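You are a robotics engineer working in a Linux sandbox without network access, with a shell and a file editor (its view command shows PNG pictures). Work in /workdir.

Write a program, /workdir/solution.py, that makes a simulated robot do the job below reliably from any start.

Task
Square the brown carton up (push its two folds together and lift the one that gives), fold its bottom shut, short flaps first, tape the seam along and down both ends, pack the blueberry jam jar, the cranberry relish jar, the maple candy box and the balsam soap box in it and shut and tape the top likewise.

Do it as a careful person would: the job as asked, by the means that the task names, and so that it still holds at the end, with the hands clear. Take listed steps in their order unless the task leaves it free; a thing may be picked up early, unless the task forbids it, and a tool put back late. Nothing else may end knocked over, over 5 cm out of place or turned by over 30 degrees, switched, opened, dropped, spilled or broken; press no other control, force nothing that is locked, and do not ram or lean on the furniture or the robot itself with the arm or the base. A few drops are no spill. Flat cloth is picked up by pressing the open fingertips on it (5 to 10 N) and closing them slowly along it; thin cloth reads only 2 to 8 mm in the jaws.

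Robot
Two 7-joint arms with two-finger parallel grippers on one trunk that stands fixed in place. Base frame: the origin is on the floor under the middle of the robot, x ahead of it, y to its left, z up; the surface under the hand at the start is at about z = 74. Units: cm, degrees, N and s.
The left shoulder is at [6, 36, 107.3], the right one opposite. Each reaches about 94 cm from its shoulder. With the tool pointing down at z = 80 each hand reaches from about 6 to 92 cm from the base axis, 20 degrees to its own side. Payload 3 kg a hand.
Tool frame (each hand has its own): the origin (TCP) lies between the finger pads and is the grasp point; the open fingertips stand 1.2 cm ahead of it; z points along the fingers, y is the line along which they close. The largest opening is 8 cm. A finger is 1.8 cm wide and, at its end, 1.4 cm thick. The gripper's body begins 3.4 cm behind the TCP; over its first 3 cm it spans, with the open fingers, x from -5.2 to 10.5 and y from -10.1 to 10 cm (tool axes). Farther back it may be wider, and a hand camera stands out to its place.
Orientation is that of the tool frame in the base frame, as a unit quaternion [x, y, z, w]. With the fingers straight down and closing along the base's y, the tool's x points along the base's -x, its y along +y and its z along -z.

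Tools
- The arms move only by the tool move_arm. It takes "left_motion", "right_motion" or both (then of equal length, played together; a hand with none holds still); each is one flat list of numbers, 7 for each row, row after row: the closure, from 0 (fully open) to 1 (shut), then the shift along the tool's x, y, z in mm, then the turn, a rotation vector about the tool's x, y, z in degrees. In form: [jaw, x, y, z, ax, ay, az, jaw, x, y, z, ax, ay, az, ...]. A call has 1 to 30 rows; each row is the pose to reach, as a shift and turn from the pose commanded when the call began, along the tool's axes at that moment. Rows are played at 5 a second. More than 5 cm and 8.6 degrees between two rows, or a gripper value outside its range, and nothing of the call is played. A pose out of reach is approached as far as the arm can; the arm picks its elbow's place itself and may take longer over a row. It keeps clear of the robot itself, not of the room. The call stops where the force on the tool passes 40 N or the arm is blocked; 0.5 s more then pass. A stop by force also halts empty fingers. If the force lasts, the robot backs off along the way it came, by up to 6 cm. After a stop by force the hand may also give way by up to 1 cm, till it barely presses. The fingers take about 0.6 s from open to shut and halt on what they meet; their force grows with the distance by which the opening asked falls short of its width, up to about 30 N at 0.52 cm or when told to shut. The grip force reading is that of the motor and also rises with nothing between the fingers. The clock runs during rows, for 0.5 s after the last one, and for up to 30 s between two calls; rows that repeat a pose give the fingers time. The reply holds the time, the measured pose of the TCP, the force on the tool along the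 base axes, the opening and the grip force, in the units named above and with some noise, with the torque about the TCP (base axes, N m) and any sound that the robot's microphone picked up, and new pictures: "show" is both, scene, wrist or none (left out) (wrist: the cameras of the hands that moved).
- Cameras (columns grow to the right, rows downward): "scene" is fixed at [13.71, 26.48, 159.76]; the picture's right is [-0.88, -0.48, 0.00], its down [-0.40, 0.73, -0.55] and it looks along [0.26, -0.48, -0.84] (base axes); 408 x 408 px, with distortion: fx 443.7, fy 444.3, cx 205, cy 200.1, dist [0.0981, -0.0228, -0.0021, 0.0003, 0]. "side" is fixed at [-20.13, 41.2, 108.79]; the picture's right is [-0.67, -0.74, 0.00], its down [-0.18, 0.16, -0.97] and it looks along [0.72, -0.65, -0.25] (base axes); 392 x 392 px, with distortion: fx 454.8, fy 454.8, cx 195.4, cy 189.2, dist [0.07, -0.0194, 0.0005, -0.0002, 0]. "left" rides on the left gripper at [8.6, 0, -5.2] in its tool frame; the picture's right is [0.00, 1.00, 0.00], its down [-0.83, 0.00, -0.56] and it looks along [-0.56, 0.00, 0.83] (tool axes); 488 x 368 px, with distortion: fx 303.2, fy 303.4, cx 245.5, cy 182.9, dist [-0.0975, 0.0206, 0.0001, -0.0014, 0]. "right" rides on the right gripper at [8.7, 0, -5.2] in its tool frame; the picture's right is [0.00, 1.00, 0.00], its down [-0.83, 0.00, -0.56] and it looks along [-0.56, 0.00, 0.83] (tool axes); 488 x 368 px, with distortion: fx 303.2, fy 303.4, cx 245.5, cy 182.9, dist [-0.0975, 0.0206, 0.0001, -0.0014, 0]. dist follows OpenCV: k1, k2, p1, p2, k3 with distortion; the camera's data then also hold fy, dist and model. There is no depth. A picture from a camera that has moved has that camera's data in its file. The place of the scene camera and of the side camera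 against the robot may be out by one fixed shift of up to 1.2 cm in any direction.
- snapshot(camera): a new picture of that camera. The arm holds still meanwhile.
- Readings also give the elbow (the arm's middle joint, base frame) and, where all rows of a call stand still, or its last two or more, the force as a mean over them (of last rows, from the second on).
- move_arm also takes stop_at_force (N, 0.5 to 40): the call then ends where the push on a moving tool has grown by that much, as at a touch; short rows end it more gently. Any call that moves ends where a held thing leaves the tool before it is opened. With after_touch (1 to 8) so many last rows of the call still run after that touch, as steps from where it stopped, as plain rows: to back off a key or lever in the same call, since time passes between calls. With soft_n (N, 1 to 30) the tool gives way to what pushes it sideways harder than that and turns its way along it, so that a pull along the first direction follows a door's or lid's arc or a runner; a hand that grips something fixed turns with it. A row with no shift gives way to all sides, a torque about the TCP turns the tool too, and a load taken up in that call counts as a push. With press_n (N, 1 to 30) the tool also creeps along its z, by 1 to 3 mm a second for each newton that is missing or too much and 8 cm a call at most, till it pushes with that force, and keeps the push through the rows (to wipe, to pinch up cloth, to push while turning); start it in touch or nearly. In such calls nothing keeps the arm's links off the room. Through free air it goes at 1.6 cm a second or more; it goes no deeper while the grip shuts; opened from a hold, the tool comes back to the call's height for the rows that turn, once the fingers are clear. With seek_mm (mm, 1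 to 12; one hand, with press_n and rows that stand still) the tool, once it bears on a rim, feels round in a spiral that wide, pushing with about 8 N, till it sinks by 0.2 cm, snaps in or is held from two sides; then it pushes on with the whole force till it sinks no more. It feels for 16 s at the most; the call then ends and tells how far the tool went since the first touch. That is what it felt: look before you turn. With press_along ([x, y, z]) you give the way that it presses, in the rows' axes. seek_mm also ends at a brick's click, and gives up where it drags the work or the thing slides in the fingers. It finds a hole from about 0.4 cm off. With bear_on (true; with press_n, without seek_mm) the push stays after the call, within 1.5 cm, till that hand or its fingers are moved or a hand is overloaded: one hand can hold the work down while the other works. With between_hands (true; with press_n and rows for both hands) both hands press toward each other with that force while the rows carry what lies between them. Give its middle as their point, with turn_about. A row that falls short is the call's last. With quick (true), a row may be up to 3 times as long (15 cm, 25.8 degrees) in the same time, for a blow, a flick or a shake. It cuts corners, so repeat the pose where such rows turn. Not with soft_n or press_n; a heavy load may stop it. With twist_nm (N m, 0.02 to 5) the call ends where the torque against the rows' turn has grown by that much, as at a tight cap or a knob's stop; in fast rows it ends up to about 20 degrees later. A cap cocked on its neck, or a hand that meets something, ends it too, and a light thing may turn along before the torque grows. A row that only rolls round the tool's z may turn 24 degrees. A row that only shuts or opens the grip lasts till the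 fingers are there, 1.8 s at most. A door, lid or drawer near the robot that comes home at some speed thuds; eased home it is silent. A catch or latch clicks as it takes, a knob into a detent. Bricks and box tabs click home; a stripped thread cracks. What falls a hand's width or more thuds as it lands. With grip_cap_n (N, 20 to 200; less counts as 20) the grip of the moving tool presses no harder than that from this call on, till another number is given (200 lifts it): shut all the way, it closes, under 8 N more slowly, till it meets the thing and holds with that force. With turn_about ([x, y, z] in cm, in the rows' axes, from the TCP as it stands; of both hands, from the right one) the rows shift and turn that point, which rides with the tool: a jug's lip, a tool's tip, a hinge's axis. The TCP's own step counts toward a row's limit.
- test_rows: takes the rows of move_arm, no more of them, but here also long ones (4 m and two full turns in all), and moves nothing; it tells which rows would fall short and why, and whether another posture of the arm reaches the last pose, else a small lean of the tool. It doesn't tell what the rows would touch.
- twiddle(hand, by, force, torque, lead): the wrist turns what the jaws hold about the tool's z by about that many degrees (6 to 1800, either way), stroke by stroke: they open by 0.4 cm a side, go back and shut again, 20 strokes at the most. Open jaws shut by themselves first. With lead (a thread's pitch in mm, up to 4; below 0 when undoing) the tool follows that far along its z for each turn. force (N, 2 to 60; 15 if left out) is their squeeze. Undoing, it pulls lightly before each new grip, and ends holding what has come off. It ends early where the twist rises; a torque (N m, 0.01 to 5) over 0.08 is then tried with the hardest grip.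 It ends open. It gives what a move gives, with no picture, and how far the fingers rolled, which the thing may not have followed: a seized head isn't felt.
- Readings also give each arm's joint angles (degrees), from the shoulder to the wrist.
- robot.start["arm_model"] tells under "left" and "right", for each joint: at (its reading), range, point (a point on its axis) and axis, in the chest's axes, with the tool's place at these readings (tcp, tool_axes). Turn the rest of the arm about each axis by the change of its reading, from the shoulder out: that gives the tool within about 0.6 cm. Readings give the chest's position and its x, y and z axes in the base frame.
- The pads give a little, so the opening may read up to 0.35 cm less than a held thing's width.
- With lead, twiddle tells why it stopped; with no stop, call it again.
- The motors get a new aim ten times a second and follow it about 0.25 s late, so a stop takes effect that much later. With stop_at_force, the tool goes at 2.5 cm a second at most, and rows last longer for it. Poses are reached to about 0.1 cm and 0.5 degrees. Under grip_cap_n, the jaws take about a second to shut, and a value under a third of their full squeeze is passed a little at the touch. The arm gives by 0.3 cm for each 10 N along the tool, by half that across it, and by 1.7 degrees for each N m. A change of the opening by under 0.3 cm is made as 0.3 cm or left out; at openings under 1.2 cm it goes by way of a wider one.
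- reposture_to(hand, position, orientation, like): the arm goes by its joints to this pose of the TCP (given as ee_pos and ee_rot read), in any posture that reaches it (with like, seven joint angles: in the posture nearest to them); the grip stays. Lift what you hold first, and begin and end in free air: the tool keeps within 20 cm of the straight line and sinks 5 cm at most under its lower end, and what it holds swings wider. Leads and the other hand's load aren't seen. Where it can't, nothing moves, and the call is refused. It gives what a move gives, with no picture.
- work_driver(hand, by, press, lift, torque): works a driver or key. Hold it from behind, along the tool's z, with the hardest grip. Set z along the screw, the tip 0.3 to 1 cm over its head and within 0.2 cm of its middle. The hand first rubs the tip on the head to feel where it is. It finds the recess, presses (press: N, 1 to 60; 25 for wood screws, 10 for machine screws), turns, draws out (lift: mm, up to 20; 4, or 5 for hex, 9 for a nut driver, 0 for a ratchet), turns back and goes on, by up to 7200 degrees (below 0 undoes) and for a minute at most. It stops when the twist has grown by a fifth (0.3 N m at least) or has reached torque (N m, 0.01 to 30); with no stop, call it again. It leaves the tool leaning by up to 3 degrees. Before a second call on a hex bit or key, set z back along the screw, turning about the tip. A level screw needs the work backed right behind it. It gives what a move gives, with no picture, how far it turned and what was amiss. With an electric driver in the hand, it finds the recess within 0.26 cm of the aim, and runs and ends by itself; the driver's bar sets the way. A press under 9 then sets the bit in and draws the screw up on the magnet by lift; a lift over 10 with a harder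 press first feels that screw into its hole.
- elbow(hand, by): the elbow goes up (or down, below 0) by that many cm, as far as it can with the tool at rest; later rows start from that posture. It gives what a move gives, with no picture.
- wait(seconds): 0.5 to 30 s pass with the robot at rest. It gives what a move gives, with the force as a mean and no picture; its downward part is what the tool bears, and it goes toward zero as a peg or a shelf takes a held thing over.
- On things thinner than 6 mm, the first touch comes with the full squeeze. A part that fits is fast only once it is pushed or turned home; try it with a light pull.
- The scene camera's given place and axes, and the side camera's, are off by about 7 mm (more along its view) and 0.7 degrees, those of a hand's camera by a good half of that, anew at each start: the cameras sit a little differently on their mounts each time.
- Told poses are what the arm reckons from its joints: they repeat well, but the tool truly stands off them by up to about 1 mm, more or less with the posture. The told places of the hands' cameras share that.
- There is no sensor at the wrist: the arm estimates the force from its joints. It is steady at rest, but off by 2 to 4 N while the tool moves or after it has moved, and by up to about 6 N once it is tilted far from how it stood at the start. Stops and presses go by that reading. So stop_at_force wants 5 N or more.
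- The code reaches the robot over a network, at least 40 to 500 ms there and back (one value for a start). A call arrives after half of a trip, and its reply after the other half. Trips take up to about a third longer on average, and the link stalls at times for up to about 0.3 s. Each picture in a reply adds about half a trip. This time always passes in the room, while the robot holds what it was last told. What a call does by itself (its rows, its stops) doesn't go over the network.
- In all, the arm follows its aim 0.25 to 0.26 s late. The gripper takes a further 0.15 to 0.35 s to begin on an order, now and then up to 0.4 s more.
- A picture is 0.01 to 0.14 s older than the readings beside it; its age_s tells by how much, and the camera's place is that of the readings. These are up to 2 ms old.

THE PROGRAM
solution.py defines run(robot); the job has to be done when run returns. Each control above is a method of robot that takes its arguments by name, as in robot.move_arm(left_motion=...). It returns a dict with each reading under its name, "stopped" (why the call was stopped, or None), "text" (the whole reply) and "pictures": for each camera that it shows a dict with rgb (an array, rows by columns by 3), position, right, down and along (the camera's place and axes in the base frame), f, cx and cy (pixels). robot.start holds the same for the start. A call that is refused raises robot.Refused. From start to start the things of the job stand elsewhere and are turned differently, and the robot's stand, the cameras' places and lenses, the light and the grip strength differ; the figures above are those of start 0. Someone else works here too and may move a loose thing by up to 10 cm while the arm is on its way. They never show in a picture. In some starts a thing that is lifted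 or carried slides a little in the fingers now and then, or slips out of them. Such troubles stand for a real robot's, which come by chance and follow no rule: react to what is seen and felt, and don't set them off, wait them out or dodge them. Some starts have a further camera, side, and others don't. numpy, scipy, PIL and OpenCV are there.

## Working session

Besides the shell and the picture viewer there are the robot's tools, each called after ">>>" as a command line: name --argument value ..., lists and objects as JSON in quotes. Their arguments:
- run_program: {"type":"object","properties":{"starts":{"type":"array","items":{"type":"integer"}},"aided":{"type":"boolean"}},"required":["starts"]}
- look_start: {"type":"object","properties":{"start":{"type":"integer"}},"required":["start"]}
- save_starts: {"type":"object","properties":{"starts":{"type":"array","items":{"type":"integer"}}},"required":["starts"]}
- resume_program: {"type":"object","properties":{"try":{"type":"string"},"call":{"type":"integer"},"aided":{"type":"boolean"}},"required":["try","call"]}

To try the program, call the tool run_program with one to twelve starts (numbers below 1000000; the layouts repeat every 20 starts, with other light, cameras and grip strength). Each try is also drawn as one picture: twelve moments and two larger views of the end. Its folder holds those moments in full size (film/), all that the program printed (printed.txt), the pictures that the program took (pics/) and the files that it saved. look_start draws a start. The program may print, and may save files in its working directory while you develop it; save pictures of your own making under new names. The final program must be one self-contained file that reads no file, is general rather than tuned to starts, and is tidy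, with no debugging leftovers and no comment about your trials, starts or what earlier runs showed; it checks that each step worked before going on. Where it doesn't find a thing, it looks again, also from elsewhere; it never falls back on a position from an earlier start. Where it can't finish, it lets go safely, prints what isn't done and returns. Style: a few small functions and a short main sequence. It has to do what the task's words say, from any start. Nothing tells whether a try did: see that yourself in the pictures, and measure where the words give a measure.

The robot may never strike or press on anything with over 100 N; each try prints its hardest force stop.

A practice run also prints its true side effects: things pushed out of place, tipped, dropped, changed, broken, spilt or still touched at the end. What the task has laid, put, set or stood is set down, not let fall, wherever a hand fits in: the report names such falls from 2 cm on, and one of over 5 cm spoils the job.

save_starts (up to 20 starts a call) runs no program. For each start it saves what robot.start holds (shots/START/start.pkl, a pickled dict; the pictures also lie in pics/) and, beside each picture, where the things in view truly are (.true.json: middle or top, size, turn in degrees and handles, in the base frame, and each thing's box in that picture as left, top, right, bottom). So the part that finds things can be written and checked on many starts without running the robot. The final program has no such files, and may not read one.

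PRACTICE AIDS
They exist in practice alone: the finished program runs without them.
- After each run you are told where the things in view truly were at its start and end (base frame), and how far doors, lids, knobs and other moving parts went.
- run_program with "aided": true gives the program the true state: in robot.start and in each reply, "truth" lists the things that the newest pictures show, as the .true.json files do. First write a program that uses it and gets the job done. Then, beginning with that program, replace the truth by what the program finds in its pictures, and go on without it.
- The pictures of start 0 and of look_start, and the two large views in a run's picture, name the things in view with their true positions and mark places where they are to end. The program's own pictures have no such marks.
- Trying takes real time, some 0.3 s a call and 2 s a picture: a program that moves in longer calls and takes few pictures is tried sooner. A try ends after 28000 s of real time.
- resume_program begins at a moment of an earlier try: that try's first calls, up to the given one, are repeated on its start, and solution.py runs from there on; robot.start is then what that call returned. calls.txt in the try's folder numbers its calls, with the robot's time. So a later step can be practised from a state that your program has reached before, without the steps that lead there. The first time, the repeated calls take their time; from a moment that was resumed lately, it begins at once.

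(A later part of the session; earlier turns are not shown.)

```bash
cd /workdir; ls; ls runs | tail -15
```

```text
bk.py
crop.py
e1.py
e10.py
e11.py
e12.py
e13.py
e14.py
e15.py
e16.py
e17.py
e18.py
e19.py
e2.py
e20.py
e21.py
e22.py
e23.py
e24.py
e25.py
e3.py
e4.py
e5.py
e6.py
e7.py
e8.py
e9.py
eb2.py
ebase.py
k1.py
k2.py
k3.py
k4.py
kin.py
last.sh
lib0.py
mk.sh
pics
pr.sh
runs
sc.py
sc2.py
sc3.py
sc4.py
sc5.py
sc6.py
shots
solution.py
start0
tmp
tools_c.py
tools_l.py
tools_m.py
zoom.py
039_start14
040_start14
041_start14
042_start14
043_start14
044_start15
044_start20
044_start23
044_start24
044_start26
044_start28
044_start29
044_start31
044_start33
044_start39
```

```bash
cd /workdir; cat lib0.py; echo ------; cat ebase.py; echo ------; cat eb2.py; echo -----; cat mk.sh
```

```text
import numpy as np, cv2, json, time
from scipy.spatial.transform import Rotation as Rot
np.set_printoptions(precision=2, suppress=True, linewidth=160)
X,Y,Z=np.eye(3)
def V(*a): return np.array(a,float)
def unit(v): v=np.asarray(v,float); return v/np.linalg.norm(v)
def rot(axis,deg): return Rot.from_rotvec(unit(axis)*np.radians(deg)).as_matrix()
def frame(z,y):
    z=unit(z); y=np.asarray(y,float); y=unit(y-z*(y@z)); return np.column_stack([np.cross(y,z),y,z])
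def frame_zx(z,x):
    z=unit(z); x=np.asarray(x,float); x=unit(x-z*(x@z)); return np.column_stack([x,np.cross(z,x),z])
DOWN=frame(-Z,Y)
def down(yaw=0): return rot(Z,yaw)@DOWN
def rv(R): return np.degrees(Rot.from_matrix(R).as_rotvec())
class Rig:
    def __init__(s,robot):
        s.r=robot; s.last=robot.start; s.cmd={}; s.jaw={}; s.truth={}; s.fresh={'left':1,'right':1}
        for h in('left','right'):
            s.sync(h); s.jaw[h]=float(np.clip(1-s.last[h+'_opening']/8,0,1)) if s.last[h+'_gripper_force']<3 else 1.0
        s.note(robot.start)
    def note(s,r):
        if 'left_ee_pos' in r: s.last=r
        for t in r.get('truth') or []: s.truth[t['name']]=t
        return r
    def pos(s,h): return np.array(s.last[h+'_ee_pos'])
    def R(s,h): return Rot.from_quat(s.last[h+'_ee_rot']).as_matrix()
    def F(s,h): return np.array(s.last[h+'_contact_force'])
    def sync(s,h): s.cmd[h]=(s.pos(h),s.R(h))
    def move(s,step=3.0,turn=8.0,show=None,**kw):
        """left/right: list of waypoints (pos,R,jaw), None keeps"""
        ways={h:kw.pop(h) for h in('left','right') if h in kw}
        n=max(len(w) for w in ways.values()); cur={h:(*s.cmd[h],s.jaw[h]) for h in ways}; rows={h:[] for h in ways}
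        for i in range(n):
            nxt={}; k=1
            for h,w in ways.items():
                p=w[i] if i<len(w) else (None,None,None)
                p=tuple(p)+(None,)*(3-len(p))
                nxt[h]=tuple(c if q is None else q for c,q in zip(cur[h],p))
                k=max(k,np.linalg.norm(nxt[h][0]-cur[h][0])/step,np.linalg.norm(rv(cur[h][1].T@nxt[h][1]))/turn)
            k=int(np.ceil(k-1e-6))
            for h in ways:
                (p0,R0,j0),(p1,R1,j1)=cur[h],nxt[h]; w=Rot.from_matrix(R0.T@R1).as_rotvec()
                for t in np.arange(1,k+1)/k: rows[h].append((p0+(p1-p0)*t,R0@Rot.from_rotvec(w*t).as_matrix(),j0+(j1-j0)*t))
            cur=nxt
        N=len(next(iter(rows.values())))
        for a in range(0,N,30):
            args=dict(kw)
            if show and a+30>=N: args['show']=show
            for h in ways:
                p0,R0=s.cmd[h]
                args[h+'_motion']=[float(v) for p,R,j in rows[h][a:a+30] for v in(j,*(R0.T@(p-p0)*10),*rv(R0.T@R))]
            r=s.note(s.r.move_arm(**args))
            for h in ways:
                p,R,j=rows[h][a:a+30][-1]; s.jaw[h]=j
                s.cmd[h]=(p,R)
                if r['stopped'] or 'press_n' in kw or 'soft_n' in kw: s.sync(h)
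                elif s.fresh.pop(h,0) and np.linalg.norm(s.pos(h)-p)>0.2 and np.linalg.norm(s.F(h))<5: s.sync(h)
                elif s.extra(r): print('TEXT',s.extra(r)); s.sync(h) if (np.linalg.norm(s.pos(h)-p)>0.7 or np.linalg.norm(rv(s.R(h).T@R))>3) else None
            if r['stopped']:
                for h in('left','right'): s.sync(h)
                print('STOP',r['stopped'],s.extra(r)); break
            if 'out of reach' in r['text']:
                print('REACH',s.extra(r))
                for h in ways: s.sync(h)
                break
        return r
    def go(s,h,p=None,R=None,j=None,**kw): return s.move(**{h:[(p,R,j)]},**kw)
    def grip(s,h,j,n=4,**kw): 
        s.jaw[h]=j
        return s.move(**{h:[(None,None,j)]*n},**kw)
    def snap(s,c): return s.note(s.r.snapshot(camera=c))['pictures'][c]
    def repose(s,h,p,R,like=None):
        kw={} if like is None else {'like':[float(v) for v in like]}
        r=s.note(s.r.reposture_to(hand=h,position=[float(v) for v in p],orientation=[float(v) for v in Rot.from_matrix(R).as_quat()],**kw)); s.sync(h); return r
    def say(s,tag=''):
        l=s.last
        print(f"{tag} t={l['time']}",*[f"| {h[0]} {s.pos(h)} err {s.pos(h)-s.cmd[h][0]} {np.linalg.norm(rv(s.R(h).T@s.cmd[h][1])):.1f} F{s.F(h)} o{l[h+'_opening']} g{l[h+'_gripper_force']}" for h in('left','right')],*([[round(v) for v in l[h+'_joint angles']] for h in('left','right')] if s.joints else []))
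    joints=True
    def look_from(s,h,eye,target,up=None):
        """put the wrist camera at eye, looking at target; up = rough tool x"""
        a=unit(np.asarray(target,float)-eye); u=-X if up is None else np.asarray(up,float)
        u=unit(u-a*(u@a))
        z=0.83*a+0.56*u; x=0.83*u-0.56*a; R=frame_zx(z,x)
        return np.asarray(eye,float)-R@V(8.7,0,-5.2),R
    def extra(s,r): return [l for l in r['text'].split('\n') if not l.startswith(('time','left_','right_','chest','left joints','right joints','pictures','stops so far','stopped in'))]
    def tr(s,tag='',cams=('scene',)):
        s.truth={}
        for c in cams: s.snap(c)
        o=[]
        for n,t in s.truth.items():
            n=n.replace('brown carton','').strip()
            if 'now' in t: o.append(''.join(w[:2] for w in n.replace(' flap','').split())+f"={t['now']:.0f}")
        t=s.truth.get('brown carton'); i=s.truth.get('brown carton inside')
        print(tag,' '.join(sorted(o)),t and (t['centre'],t['yaw'],t['tilt']),i and (i['top'],i['yaw']))
------
sn=lambda d:np.sin(np.radians(d)); cs=lambda d:np.cos(np.radians(d))
H=('left','right'); SG={'left':-1,'right':1}
def hd(yaw): return V(cs(yaw),sn(yaw),0)
def square(g):
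    t=g.truth['brown carton']; u=hd(t['yaw']); tt=np.cross(Z,u); C=V(*t['centre'][:2],74)
    R0=frame_zx(-Z,-u); RR=rot(tt,6)@R0
    def L(th,d,lean):
        RL=rot(tt,-lean)@R0; h=0.25+1.8*sn(lean)
        uu=(h-0.35)*cs(th)/sn(th)-0.35/sn(th) if h-0.35>0.35*cs(th) else min(0,-0.35*sn(th)+(0.35*cs(th)-h+0.35)*sn(lean)/cs(lean))
        return (C+u*(-11+d+uu)+Z*h-RL@V(-0.9,0,1.2),RL,0.15)
    def Rr(th,d,press=0):
        z=0.35+15*sn(th)+(max(0,-0.35*cs(th)))
        return (C+u*(11+15*cs(th)-d)+Z*(z-press)-RR@V(0.9,0,1.2),RR,0.15)
    l,r=L(2,-1,3),Rr(2,-1)
    g.move(left=[(l[0]+Z*12,*l[1:])],right=[(r[0]+Z*12,*r[1:])],step=4.5)
    g.move(left=[l],right=[r],step=2)
    def arc(S,step=0.6):
        r=g.move(left=[L(th,d,le) for th,d,le,p in S],right=[Rr(th,d,p) for th,d,le,p in S],step=step); g.say(S[-1])
        assert not r['stopped']
    arc([(2,1.0,3,0)]*3,0.5)
    arc([(10,0.9,3,0),(15,0.6,3,0),(20,0.4,3,0),(20,0.4,3,0)],0.6)
    arc([(30,0.3,3,0),(40,0.2,8,0.05),(50,0.15,17,0.1),(60,0.15,24,0.1),(70,0.1,30,0.15),(80,0.1,30,0.15),(88,0.1,30,0.15)],0.8)
    p=g.cmd['left'][0]; q=g.cmd['right'][0]
    g.move(left=[(p-u*2+Z*2,),(p-u*6+Z*14,)],right=[(q,),(q,)],step=1.5); g.tr('held',cams=('side',))
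    g.move(right=[Rr(th,0,0.35) for th in range(90,136,5)]+[Rr(135,0,0.35)]*4,step=0.9); g.say(); g.tr('over',cams=('side',))
    g.move(right=[Rr(th,0,0.1) for th in range(130,84,-5)],step=0.9); g.say()
    q=g.cmd['right'][0]
    g.move(right=[(q+u*2+Z*1,),(q+u*6+Z*5,)],step=1.5); g.tr('free',cams=('side',))
def clamp_pose(h,c,u,w,gap,jaw=0.25):
    tilt={'left':44,'right':62}[h]
    n=-SG[h]*u; f=-SG[h]; R=frame_zx(n*sn(tilt)+w*cs(tilt),f*(-n*cs(tilt)+w*sn(tilt)))
    return (c-n*(11.35+gap)-R@V(-0.9*f,0,1.2),R,jaw)
def turn(g,c0,yaw0,c1,yaw1,half0,half1,off0,off1,sign=1):
    """sign 1: the near end goes up. half0/1: half heights before/after; off0/1: grip height over the middle before/after"""
    def at(c,yaw,ga,gap,z):
        u=hd(yaw); t=np.cross(Z,u); M=rot(u,-sign*ga)
        m=V(*c[:2],74+z)+M@(Z*off0-sign*t*off1); w=M@rot(u,25 if sign>0 else -65)@-Z
        return {h:clamp_pose(h,m,u,w,gap) for h in H}
    def play(W,**kw):
        r=g.move(**{h:[w[h] for w in W] for h in H},**kw); g.say(); assert not r['stopped'] and not g.extra(r)
    play([at(c0,yaw0,0,4,half0+8)],step=4)
    play([at(c0,yaw0,0,1.5,half0)],step=2)
    play([at(c0,yaw0,0,-0.4,half0)]*2,step=0.5)
    c0=np.array(c0[:2]);c1=np.array(c1[:2])
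    play([at(c0+(c1-c0)*a/90,yaw0+(yaw1-yaw0)*a/90,a,-0.4,half0*cs(a)+half1*sn(a)+1.5) for a in range(0,91,10)],step=1.5,turn=5)
    g.tr('turned',cams=('side',))
    play([at(c1,yaw1,90,-0.4,half1+0.1)]*2,step=0.5); g.tr('down',cams=('side',))
    play([at(c1,yaw1,90,0.6,half1+0.1),at(c1,yaw1,90,3,half1+1)],step=0.6)
    play([at(c1,yaw1,90,5,half1+12)],step=3); g.tr('free',cams=('side',))
def skew(a): return np.array([[0,-a[2],a[1]],[a[2],0,-a[0]],[-a[1],a[0],0]])
class Arm:
    def __init__(s,start,h):
        m=start['arm_model'][h]; s.h=h
        s.at=np.array(m['at']); s.ax=np.array([unit(a) for a in m['axis']]); s.pt=np.array(m['point'])+np.array(start['chest position'])
        s.rng=np.array(m['range']); s.tcp=np.array(m['tcp'])+np.array(start['chest position']); s.T=np.array(m['tool_axes']).T
        s.K=[skew(a) for a in s.ax]; s.K2=[k@k for k in s.K]
    def fk(s,q):
        R=np.eye(3); p=np.zeros(3); A=np.zeros((7,3)); P=np.zeros((7,3)); d=np.radians(q-s.at); sn=np.sin(d); cs=1-np.cos(d)
        for i in range(7):
            A[i]=R@s.ax[i]; P[i]=R@s.pt[i]+p
            R=R@(np.eye(3)+sn[i]*s.K[i]+cs[i]*s.K2[i]); p=P[i]-R@s.pt[i]
        return R@s.tcp+p,R@s.T,A,P
    def ik(s,p,R,q,n=60,mid=0.0):
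        q=np.array(q,float); c=s.rng.mean(1); w=(s.rng[:,1]-s.rng[:,0])/2
        for it in range(n):
            p0,R0,A,P=s.fk(q); M=R@R0.T
            e=np.r_[p-p0,20*Rot.from_matrix(M).as_rotvec()]
            ok=np.linalg.norm(e)<0.05
            if ok and (not mid or it>n//2): break
            J=np.vstack([np.cross(A,p0-P).T,20*A.T]); Ji=J.T@np.linalg.inv(J@J.T+0.5*np.eye(6))
            dq=Ji@e
            if mid and it<=n//2:
                x=(q-c)/w; g=-mid*x**7*3; dq+=g-np.linalg.pinv(J)@(J@g)
            m=np.abs(dq).max(); dq*=min(1,0.3/max(m,1e-9))
            q=np.clip(q+np.degrees(dq),s.rng[:,0],s.rng[:,1])
        return q,np.linalg.norm(e)
    def margin(s,q): return np.minimum(q-s.rng[:,0],s.rng[:,1]-q).min()
    def sols(s,p,R,n=30,seed=0):
        rg=np.random.default_rng(seed); out=[]
        for i in range(n):
            q0=s.rng[:,0]+(0.1+0.8*rg.random(7))*(s.rng[:,1]-s.rng[:,0]); q0[0]*=0.5;q0[2]*=0.6
            q,e=s.ik(p,R,q0,60,0.3)
            if e<0.1 and not any(np.abs(q-o).max()<25 for o in out): out.append(q)
        return sorted(out,key=lambda q:-s.margin(q))
    def track(s,path,q,mid=0.0):
        Q=[]
        for p,R in path:
            q,e=s.ik(p,R,q,12,mid)
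            if e>0.3: return Q,False
            Q.append(q)
        return Q,True
def posture(g,h,path,n=16):
    a=Arm(g.r.start,h); best=None
    for q in a.sols(*path[0][:2],n=n):
        Q,ok=a.track([p[:2] for p in path],q,0.1)
        if not ok: continue
        el=np.array([a.fk(x)[3][3] for x in Q]); m=min(a.margin(x) for x in Q)
        s=min(m,25)-0.03*np.abs(q-g.last[h+'_joint angles']).sum()-max(0,110-el[:,2].min())
        print('  cand',q.round(),Q[-1].round(),round(m),el[0].round(),round(s))
        if best is None or s>best[0]: best=(s,Q[0])
    return best[1]
------
class Box:
    def __init__(s,c,yaw,zt): s.c=V(c[0],c[1],0); s.yaw=yaw; s.u=hd(yaw); s.t=np.cross(Z,s.u); s.zt=zt
    def at(s,a,b,z): return s.c+s.u*a+s.t*b+Z*(s.zt+z)
def chk(g,r,tag=''):
    g.say(tag); assert not r['stopped'] and 'out of reach' not in r['text']
SIDE={'left':0,'right':22}
def short_pose(b,h,al,gap=0,lean=12):
    n=-SG[h]*b.u; r=5 if al<75 else 3.6
    side=SIDE[h]; R=rot(b.u,-side)@frame(-Z*cs(lean)+n*sn(lean),-b.u); s=np.sign(R[:,1]@n)
    p=b.at(SG[h]*11,-2,-0.35)+r*(Z*cs(al)+n*sn(al))+(0.35+gap)*(Z*sn(al)-n*cs(al))
    return (p-R@V(-0.9*(side>0),s*(5.4 if al<90-lean else 4),1.2),R,0)
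def fold_short(g,b):
    P=lambda h,a,gap=0:short_pose(b,h,a,gap)
    g.move(**{h:[(P(h,0,1.5)[0]+Z*6,*P(h,0)[1:]),P(h,0,1.5)] for h in H})
    chk(g,g.move(**{h:[P(h,a) for a in(0,15,30,45,60,77,79,90,105,120,135,150,160,168,168)] for h in H},step=1),'short')
    g.move(**{h:[P(h,a) for a in(150,130,110,90,79)]+[(P(h,79)[0]+Z*12+SG[h]*b.u*4,)] for h in H},step=1.5)
def long_pose(b,h,al,gap=0):
    n=-SG[h]*b.t; lean={'left':30,'right':40}[h]; r=5.5 if al<60 else 4.5
    R=frame(-Z*cs(lean)+n*sn(lean),-b.u); s=np.sign(R[:,0]@n)
    p=b.at({'left':3,'right':-4}[h],SG[h]*7.5,0)+r*(Z*cs(al)+n*sn(al))+(0.35+gap)*(Z*sn(al)-n*cs(al))
    return (p-R@V(s*(0.9 if al<90-lean else -0.9),0,1.2),R,0)
def fold_long(g,b):
    P=lambda h,a,gap=0:long_pose(b,h,a,gap)
    g.move(**{h:[(b.at(SG[h]*13,SG[h]*12,15),P(h,0)[1],0),(P(h,0,1.5)[0]+Z*7,),P(h,0,1.5)] for h in H})
    chk(g,g.move(**{h:[P(h,a) for a in(0,12,24,35,48,61,75,85,96,96)] for h in H},step=0.8),'long')
    p=P('left',96)[0]
    chk(g,g.move(left=[(p+Z*3,),hold_pose(b,2.5,-25,50,6,-1),hold_pose(b,-0.8,-25,50,6,-0.3)],step=1,turn=6),'hold')
    p=P('right',96)[0]
    chk(g,g.move(right=[(p+Z*3+b.t,),(p+Z*8+b.t*8,)],step=2))
def hold_pose(b,z,yaw=45,lean=35,s=4.5,v=0):
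    f=rot(Z,yaw)@b.t; R=frame(-Z*cs(lean)+f*sn(lean),np.cross(Z,f))
    return (b.at(s,v,0.35+z)-R@V(0.9,0,1.2),R,0)
def gun_pose(b,s,z,ph,v=0):
    xg=-(cs(ph)*b.u+sn(ph)*Z); yg=cs(ph)*Z-sn(ph)*b.u; zg=np.cross(xg,yg)
    return (b.at(s,v,0.35+z)-18.65*xg+3.35*yg-0.3*zg,frame(-zg*cs(16)+xg*sn(16),yg),1)
-----
#!/bin/bash
cat "$@" > /workdir/solution.py
```

```bash
cd /workdir; for f in e8.py e16.py e17.py e18.py; do echo "#### $f"; cat $f; done
```

```text
#### e8.py
def run(robot):
    g=Rig(robot); g.tr('',('side',)); t=g.truth['brown carton']; u=hd(t['yaw']); tt=np.cross(Z,u); C=V(*t['centre'][:2],74); th=g.truth['brown carton left wall']['now']
    up=cs(th)*u+sn(th)*Z
    grip=C-11*u+0.35*Z+up*12.0-np.cross(tt,up)*0.17*0-u*0.17-tt*11.8
    R=frame_zx(sn(58)*tt-cs(58)*up,-tt*cs(58)-up*sn(58))
    mid=C+Z*7.85
    def at(ga,lift=0.4,j=1):
        M=rot(u,-ga); return (V(44,-20,74)*ga/90+C*(1-ga/90)+Z*(7.85*cs(ga)+13.2*sn(ga)+lift)+M@(grip-mid),M@R,j)
    pre=(grip-R[:,2]*6,R,0.65)
    g.move(left=[(g.pos('left')+Z*10,None,0.65)],right=[(V(40,-45,105),DOWN)],step=4)
    q=posture(g,'left',[pre,(grip,R)]+[at(a) for a in range(0,91,10)])
    g.repose('left',pre[0]+Z*6,R,q); g.say(); g.move(left=[pre]); g.say(); g.tr('pre',('side','left'))
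    g.move(left=[(grip,R,0.65)],step=1); g.say(); g.tr('in',('side','left'))
    g.grip('left',1,5); g.say()
    for a in(30,60,90):
        g.move(left=[at(b) for b in range(a-30,a+1,10)],step=1.5,turn=5); g.say(a); g.tr(a,('side',))
    g.move(left=[at(90,0)]); g.grip('left',0.7,5); g.tr('open',('side',))
    p,R=g.cmd['left']; g.move(left=[(p-R[:,2]*6,)]); g.tr('free',('side',))
    json.dump(g.truth,open('truth.json','w'))
#### e16.py
def gp(b,s,z,ph,fs=0,fz=0):
    """roller centre at (s,z) while the carton pushes it with (fs,fz)"""
    l=V(18.65*cs(ph)-3.35*sn(ph),18.65*sn(ph)+3.35*cs(ph)); m=V(-l[1],l[0]); F=V(fs,fz)
    e=0.04*F+0.00055*m*(m@F)
    return gun_pose(b,s-e[0],z-e[1],ph)
def ok(g,r,tag=''):
    g.say(tag); assert not r['stopped'] and 'out of reach' not in r['text']
def prep(g):
    g.tr('',('side','scene')); T=g.truth
    fl={h:T[f'brown carton {h} bottom flap'] for h in H}
    ax=V(*fl['left']['axis']); n=np.cross(ax,Z)
    P={h:V(*fl[h]['pivot'][:2],98.3) for h in H}
    R=frame(-Z,-n)
    g.move(left=[(g.pos('left')+Z*6,None,0.6)]); g.repose('left',P['left']+Z*8,R,[17,12,5,104,-1,64,22])
    g.move(left=[(P['left']+Z*6,R,0.6),(P['left'],R,0.6)],right=[(P['right']+Z*6,R,0.6),(P['right'],R,0.6)],step=2)
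    g.move(left=[(None,None,1)]*5,right=[(None,None,1)]*5)
    def at(c,yaw,th,z):
        u=hd(yaw); w=rot(Z,th)@u; return {h:(V(*c,z)+u*SG[h]*11+np.cross(Z,w)*-SG[h]*0.17,frame(-Z,np.cross(Z,w)),1) for h in H}
    c=(44,-26)
    W=[at((44,-21),-90,90,98.8),at((44,-23),-100,95,98.8),at((44,-25),-106,100,98.8),at(c,-112,103,98.8),at(c,-112,90,98.8),at(c,-112,90,98.3)]
    ok(g,g.move(**{h:[w[h] for w in W] for h in H},step=1.5,turn=5))
    g.move(left=[(None,None,0.6)]*4,right=[(None,None,0.6)]*4)
    g.move(**{h:[(g.cmd[h][0]+Z*4,)] for h in H})
    b=Box(c,-112,92.65)
    fold_short(g,b); fold_long(g,b); g.tr('long',('side',))
    gc=V(53.19,-55.7,76.7); gx=hd(23.3); gy=np.cross(Z,gx); grip=gc-4.5*gx-1.8*gy; R=frame(-Z*cs(15)+gx*sn(15),gy)
    ok(g,g.move(right=[(b.at(20,18,12),),(grip+Z*22,R,0.4)]))
    ok(g,g.move(right=[(grip-R[:,2]*5,),(grip,)],step=2)); g.grip('right',1,6); g.say()
    ok(g,g.move(right=[(grip+Z*2,),(grip+Z*15,)],step=1.5)); g.tr('lift',('side',))
    ok(g,g.move(right=[(grip+Z*26,),gun_pose(b,24,3,70,8)],step=2.5,turn=6))
    ok(g,g.move(right=[gun_pose(b,8,4,90,7),gun_pose(b,-6,4,90,7),gun_pose(b,-16,3,100)],step=2.5,turn=6)); g.tr('up',('side','scene'))
def run(robot):
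    g=Rig(robot); prep(g); taping(g)
def taping(g):
    g.joints=False; g.tr('',('side',)); t=g.truth['brown carton']; print(t,g.truth.get('brown carton inside'))
    b=Box(g.truth['brown carton inside']['top'][:2],g.truth["brown carton inside"]["yaw"],92.65)
    g.jaw['left']=0; B=np.array([b.u,b.t,Z])
    def go(W,tag,cams=('side',),**kw):
        r=g.move(right=[gp(b,*w) for w in W],**kw); F=g.F('right'); e=g.pos('right')-g.cmd['right'][0]; T=np.array(r['right_wrist_torque'])
        print(tag,W[-1],'F',B@F,'T',(B@T)[1].round(2),'o',r['right_opening'],'FL',B@g.F('left'),np.round(r['right_elbow']))
        if cams: g.tr('   ',cams); t=g.truth.get('red tape gun'); t and print('    gun',B@(V(*t['centre'])-g.pos('right')),[n for n in g.truth if 'tape' in n])
        assert not r['stopped'] and 'out of reach' not in r['text']
    go([(-16,3,100),(-15,-5.5,115),(-13.2,-5.5,115)],'pre',(),step=1.5)
    for f in(2,4,6): go([(-12.55,-5.5,115,-f)]*2,'wall',(),step=0.4)
    go([(-12.55,-4.5,115,-4,-2)],'up',('scene',),step=0.4)
    go([(-12.55,-3,105,-3,-2),(-12.55,-2,90,-3,-2)],'up',(),step=1,turn=4)
    go([(-12.55,-0.3,90,-3,-2)],'up',('scene',),step=0.5)
    go([(-12.2,0.6,90,-3,0),(-11.6,1.15,95,-3,3),(-11,1.25,100,-3,6)],'edge',(),step=0.5,turn=4)
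    go([(-8,1.2,100,-2,8)],'top',(),step=0.6)
    go([(-7,1.2,100,-2,8)],'top',('scene','side'),step=0.6)
    ok(g,g.move(left=[hold_pose(b,2.0,-25,50,6,-0.3)],step=1)); g.tr('lifted',('side',))
    ok(g,g.move(left=[hold_pose(b,2.0,0,50,2,-5.5),hold_pose(b,-0.7,0,50,2,-5.5)],step=1.5)); g.tr('side',('scene',))
    go([(4,1.2,90,-2,8)],'top',(),step=0.8)
    go([(11,1.2,70,-2,8)],'top',step=0.8,turn=4)
    go([(11.6,1.1,60,0,8),(12.2,0.6,45,4,6),(12.55,-0.3,35,6,3)],'edge',step=1,turn=4)
    go([(12.55,-3,30,6,2),(12.55,-5.5,30,6,2)],'down',step=0.6)
    for ph in(45,52,58,66): go([(12.55,-5.5,ph,4,2)],'cut',step=1,turn=3)
    go([(14,-5.5,66),(16,-3,66),(18,6,66)],'away',('side','scene'),step=0.7)
#### e17.py
def gp(b,s,z,ph,fs=0,fz=0):
    """roller centre at (s,z) while the carton pushes it with (fs,fz)"""
    l=V(18.65*cs(ph)-3.35*sn(ph),18.65*sn(ph)+3.35*cs(ph)); m=V(-l[1],l[0]); F=V(fs,fz)
    e=0.04*F+0.00055*m*(m@F)
    return gun_pose(b,s-e[0]+0.25*cs(ph),z-e[1]+0.25*sn(ph),ph)
def ok(g,r,tag=''):
    assert not r['stopped'] and 'out of reach' not in r['text']
def run(robot):
    g=Rig(robot); g.joints=False; b=Box((43.4,-26.1),-112,92.65)
    g.jaw['left']=0; B=np.array([b.u,b.t,Z]); g.cmd['left']=hold_pose(b,-0.8,-25,50,6,-0.3)[:2]
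    def go(W,tag,cams=('side',),**kw):
        r=g.move(right=[gp(b,*w) for w in W],**kw); F=g.F('right'); T=np.array(r['right_wrist_torque'])
        print(tag,W[-1],'F',B@F,'T',(B@T)[1].round(2),'o',r['right_opening'],'FL',B@g.F('left'))
        if cams: g.tr('   ',cams)
        ok(g,r)
    go([(-16,3,100),(-15,-5.5,115),(-13.2,-5.5,115)],'pre',(),step=1.5)
    go([(-12.55,-5.5,115,-4)]*3,'wall',(),step=0.4)
    go([(-12.55,-4.5,112,-3.5,-1),(-12.55,-2.5,100,-3,-1),(-12.55,-0.8,90,-3,-1)],'up',(),step=0.6,turn=4)
    go([(-11.85,0,80),(-11.6,0.6,74),(-11.1,1.1,70),(-10.8,1.5,70),(-10.6,1.5,70),(-10.5,1.2,70,0,5),(-10.4,1.2,70,0,5)],'over',(),step=0.4,turn=4)
    go([(-9.3,1.2,76,-1,5)],'top',(),step=0.6)
    ok(g,g.move(left=[hold_pose(b,2.0,-25,50,6,-0.3),hold_pose(b,2.0,0,50,2,-5.8),hold_pose(b,-1.0,0,50,2,-5.8)],step=1.5))
    go([(0,1.2,72,-1,5)],'top',(),step=0.8,turn=4)
    go([(10.5,1.2,68,-1,5)],'top',step=0.8,turn=4)
    go([(11.4,1.0,68),(12.3,0.9,68),(12.9,0.4,68),(12.9,-0.3,66),(11.5,-0.8,62)],'edge',step=0.7,turn=4)
    go([(11.45,-0.8,50),(11.4,-0.8,32)],'turn',step=1,turn=4)
    go([(11.4,-3,30)],'down',step=0.6)
    go([(11.4,-5.5,30)],'down',step=0.6)
    for s in(15,17,19,21): go([(s,-5.5,35)],'away',('side',) if s in(19,) else (),step=0.7)
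    go([(20,4,66)],'away',('side','scene'),step=1.5)
    ok(g,g.move(left=[hold_pose(b,4,0,50,2,-5.8),hold_pose(b,12,0,30,-12,-6)],step=2))
    gc=V(53.19,-55.7,76.7); gx=hd(23.3); gy=np.cross(Z,gx); grip=gc-4.5*gx-1.8*gy; R=frame(-Z*cs(16)+gx*sn(16),gy)
    ok(g,g.move(right=[gun_pose(b,24,3,70,8),(grip+Z*26,R),(grip+Z*3,)],step=2.5,turn=6)); g.tr('',('side',)); print(g.truth.get('red tape gun'))
    g.move(right=[(grip,)],step=0.5); g.say(); g.grip('right',0.4,5); g.move(right=[(grip-R[:,2]*6,),(grip+Z*25,)]); g.tr('',('side',)); print(g.truth.get('red tape gun'))
#### e18.py
def gp(b,s,z,ph,fs=0,fz=0):
    """roller centre at (s,z) while the carton pushes it with (fs,fz)"""
    l=V(18.65*cs(ph)-3.35*sn(ph),18.65*sn(ph)+3.35*cs(ph)); m=V(-l[1],l[0]); F=V(fs,fz)
    e=0.04*F+0.00055*m*(m@F)
    return gun_pose(b,s-e[0]+0.25*cs(ph),z-e[1]+0.25*sn(ph),ph)
def ok(g,r,tag=''):
    assert not r['stopped'] and 'out of reach' not in r['text']
def run(robot):
    g=Rig(robot); g.joints=False; b=Box((43.4,-26.1),-112,92.65)
    g.jaw['left']=0; B=np.array([b.u,b.t,Z]); g.cmd['left']=hold_pose(b,-1.0,0,50,2,-5.8)[:2]; g.cmd['right']=gp(b,11.4,-0.8,32)[:2]; g.fresh={}
    def go(W,tag,cams=('side',),**kw):
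        r=g.move(right=[gp(b,*w) for w in W],**kw); F=g.F('right'); T=np.array(r['right_wrist_torque'])
        print(tag,W[-1],'F',B@F,'T',(B@T)[1].round(2),'o',r['right_opening'],'FL',B@g.F('left'))
        if cams: g.tr('   ',cams)
        ok(g,r)
    go([(10.6,-0.6,28)],'press',(),step=0.4)
    go([(10.0,-0.4,25)],'press',(),step=0.4)
    go([(10.0,-2,25)],'down',(),step=0.6)
    go([(10.0,-3.5,25)],'down',(),step=0.6)
    go([(14.5,-3.5,25)],'look',step=0.6)
    go([(12.6,-3.5,12),(11.2,-3.5,12)],'press12',(),step=0.6)
    go([(11.2,-5,12)],'down',(),step=0.6)
    go([(14.5,-5,12)],'look',step=0.6)
    go([(12.6,-5,0),(11.6,-5,0)],'press0',(),step=0.6)
    go([(11.6,-6.5,0)],'down',(),step=0.6)
    go([(15,-6,10),(20,-5,35),(20,4,66)],'away',step=1.5)
```

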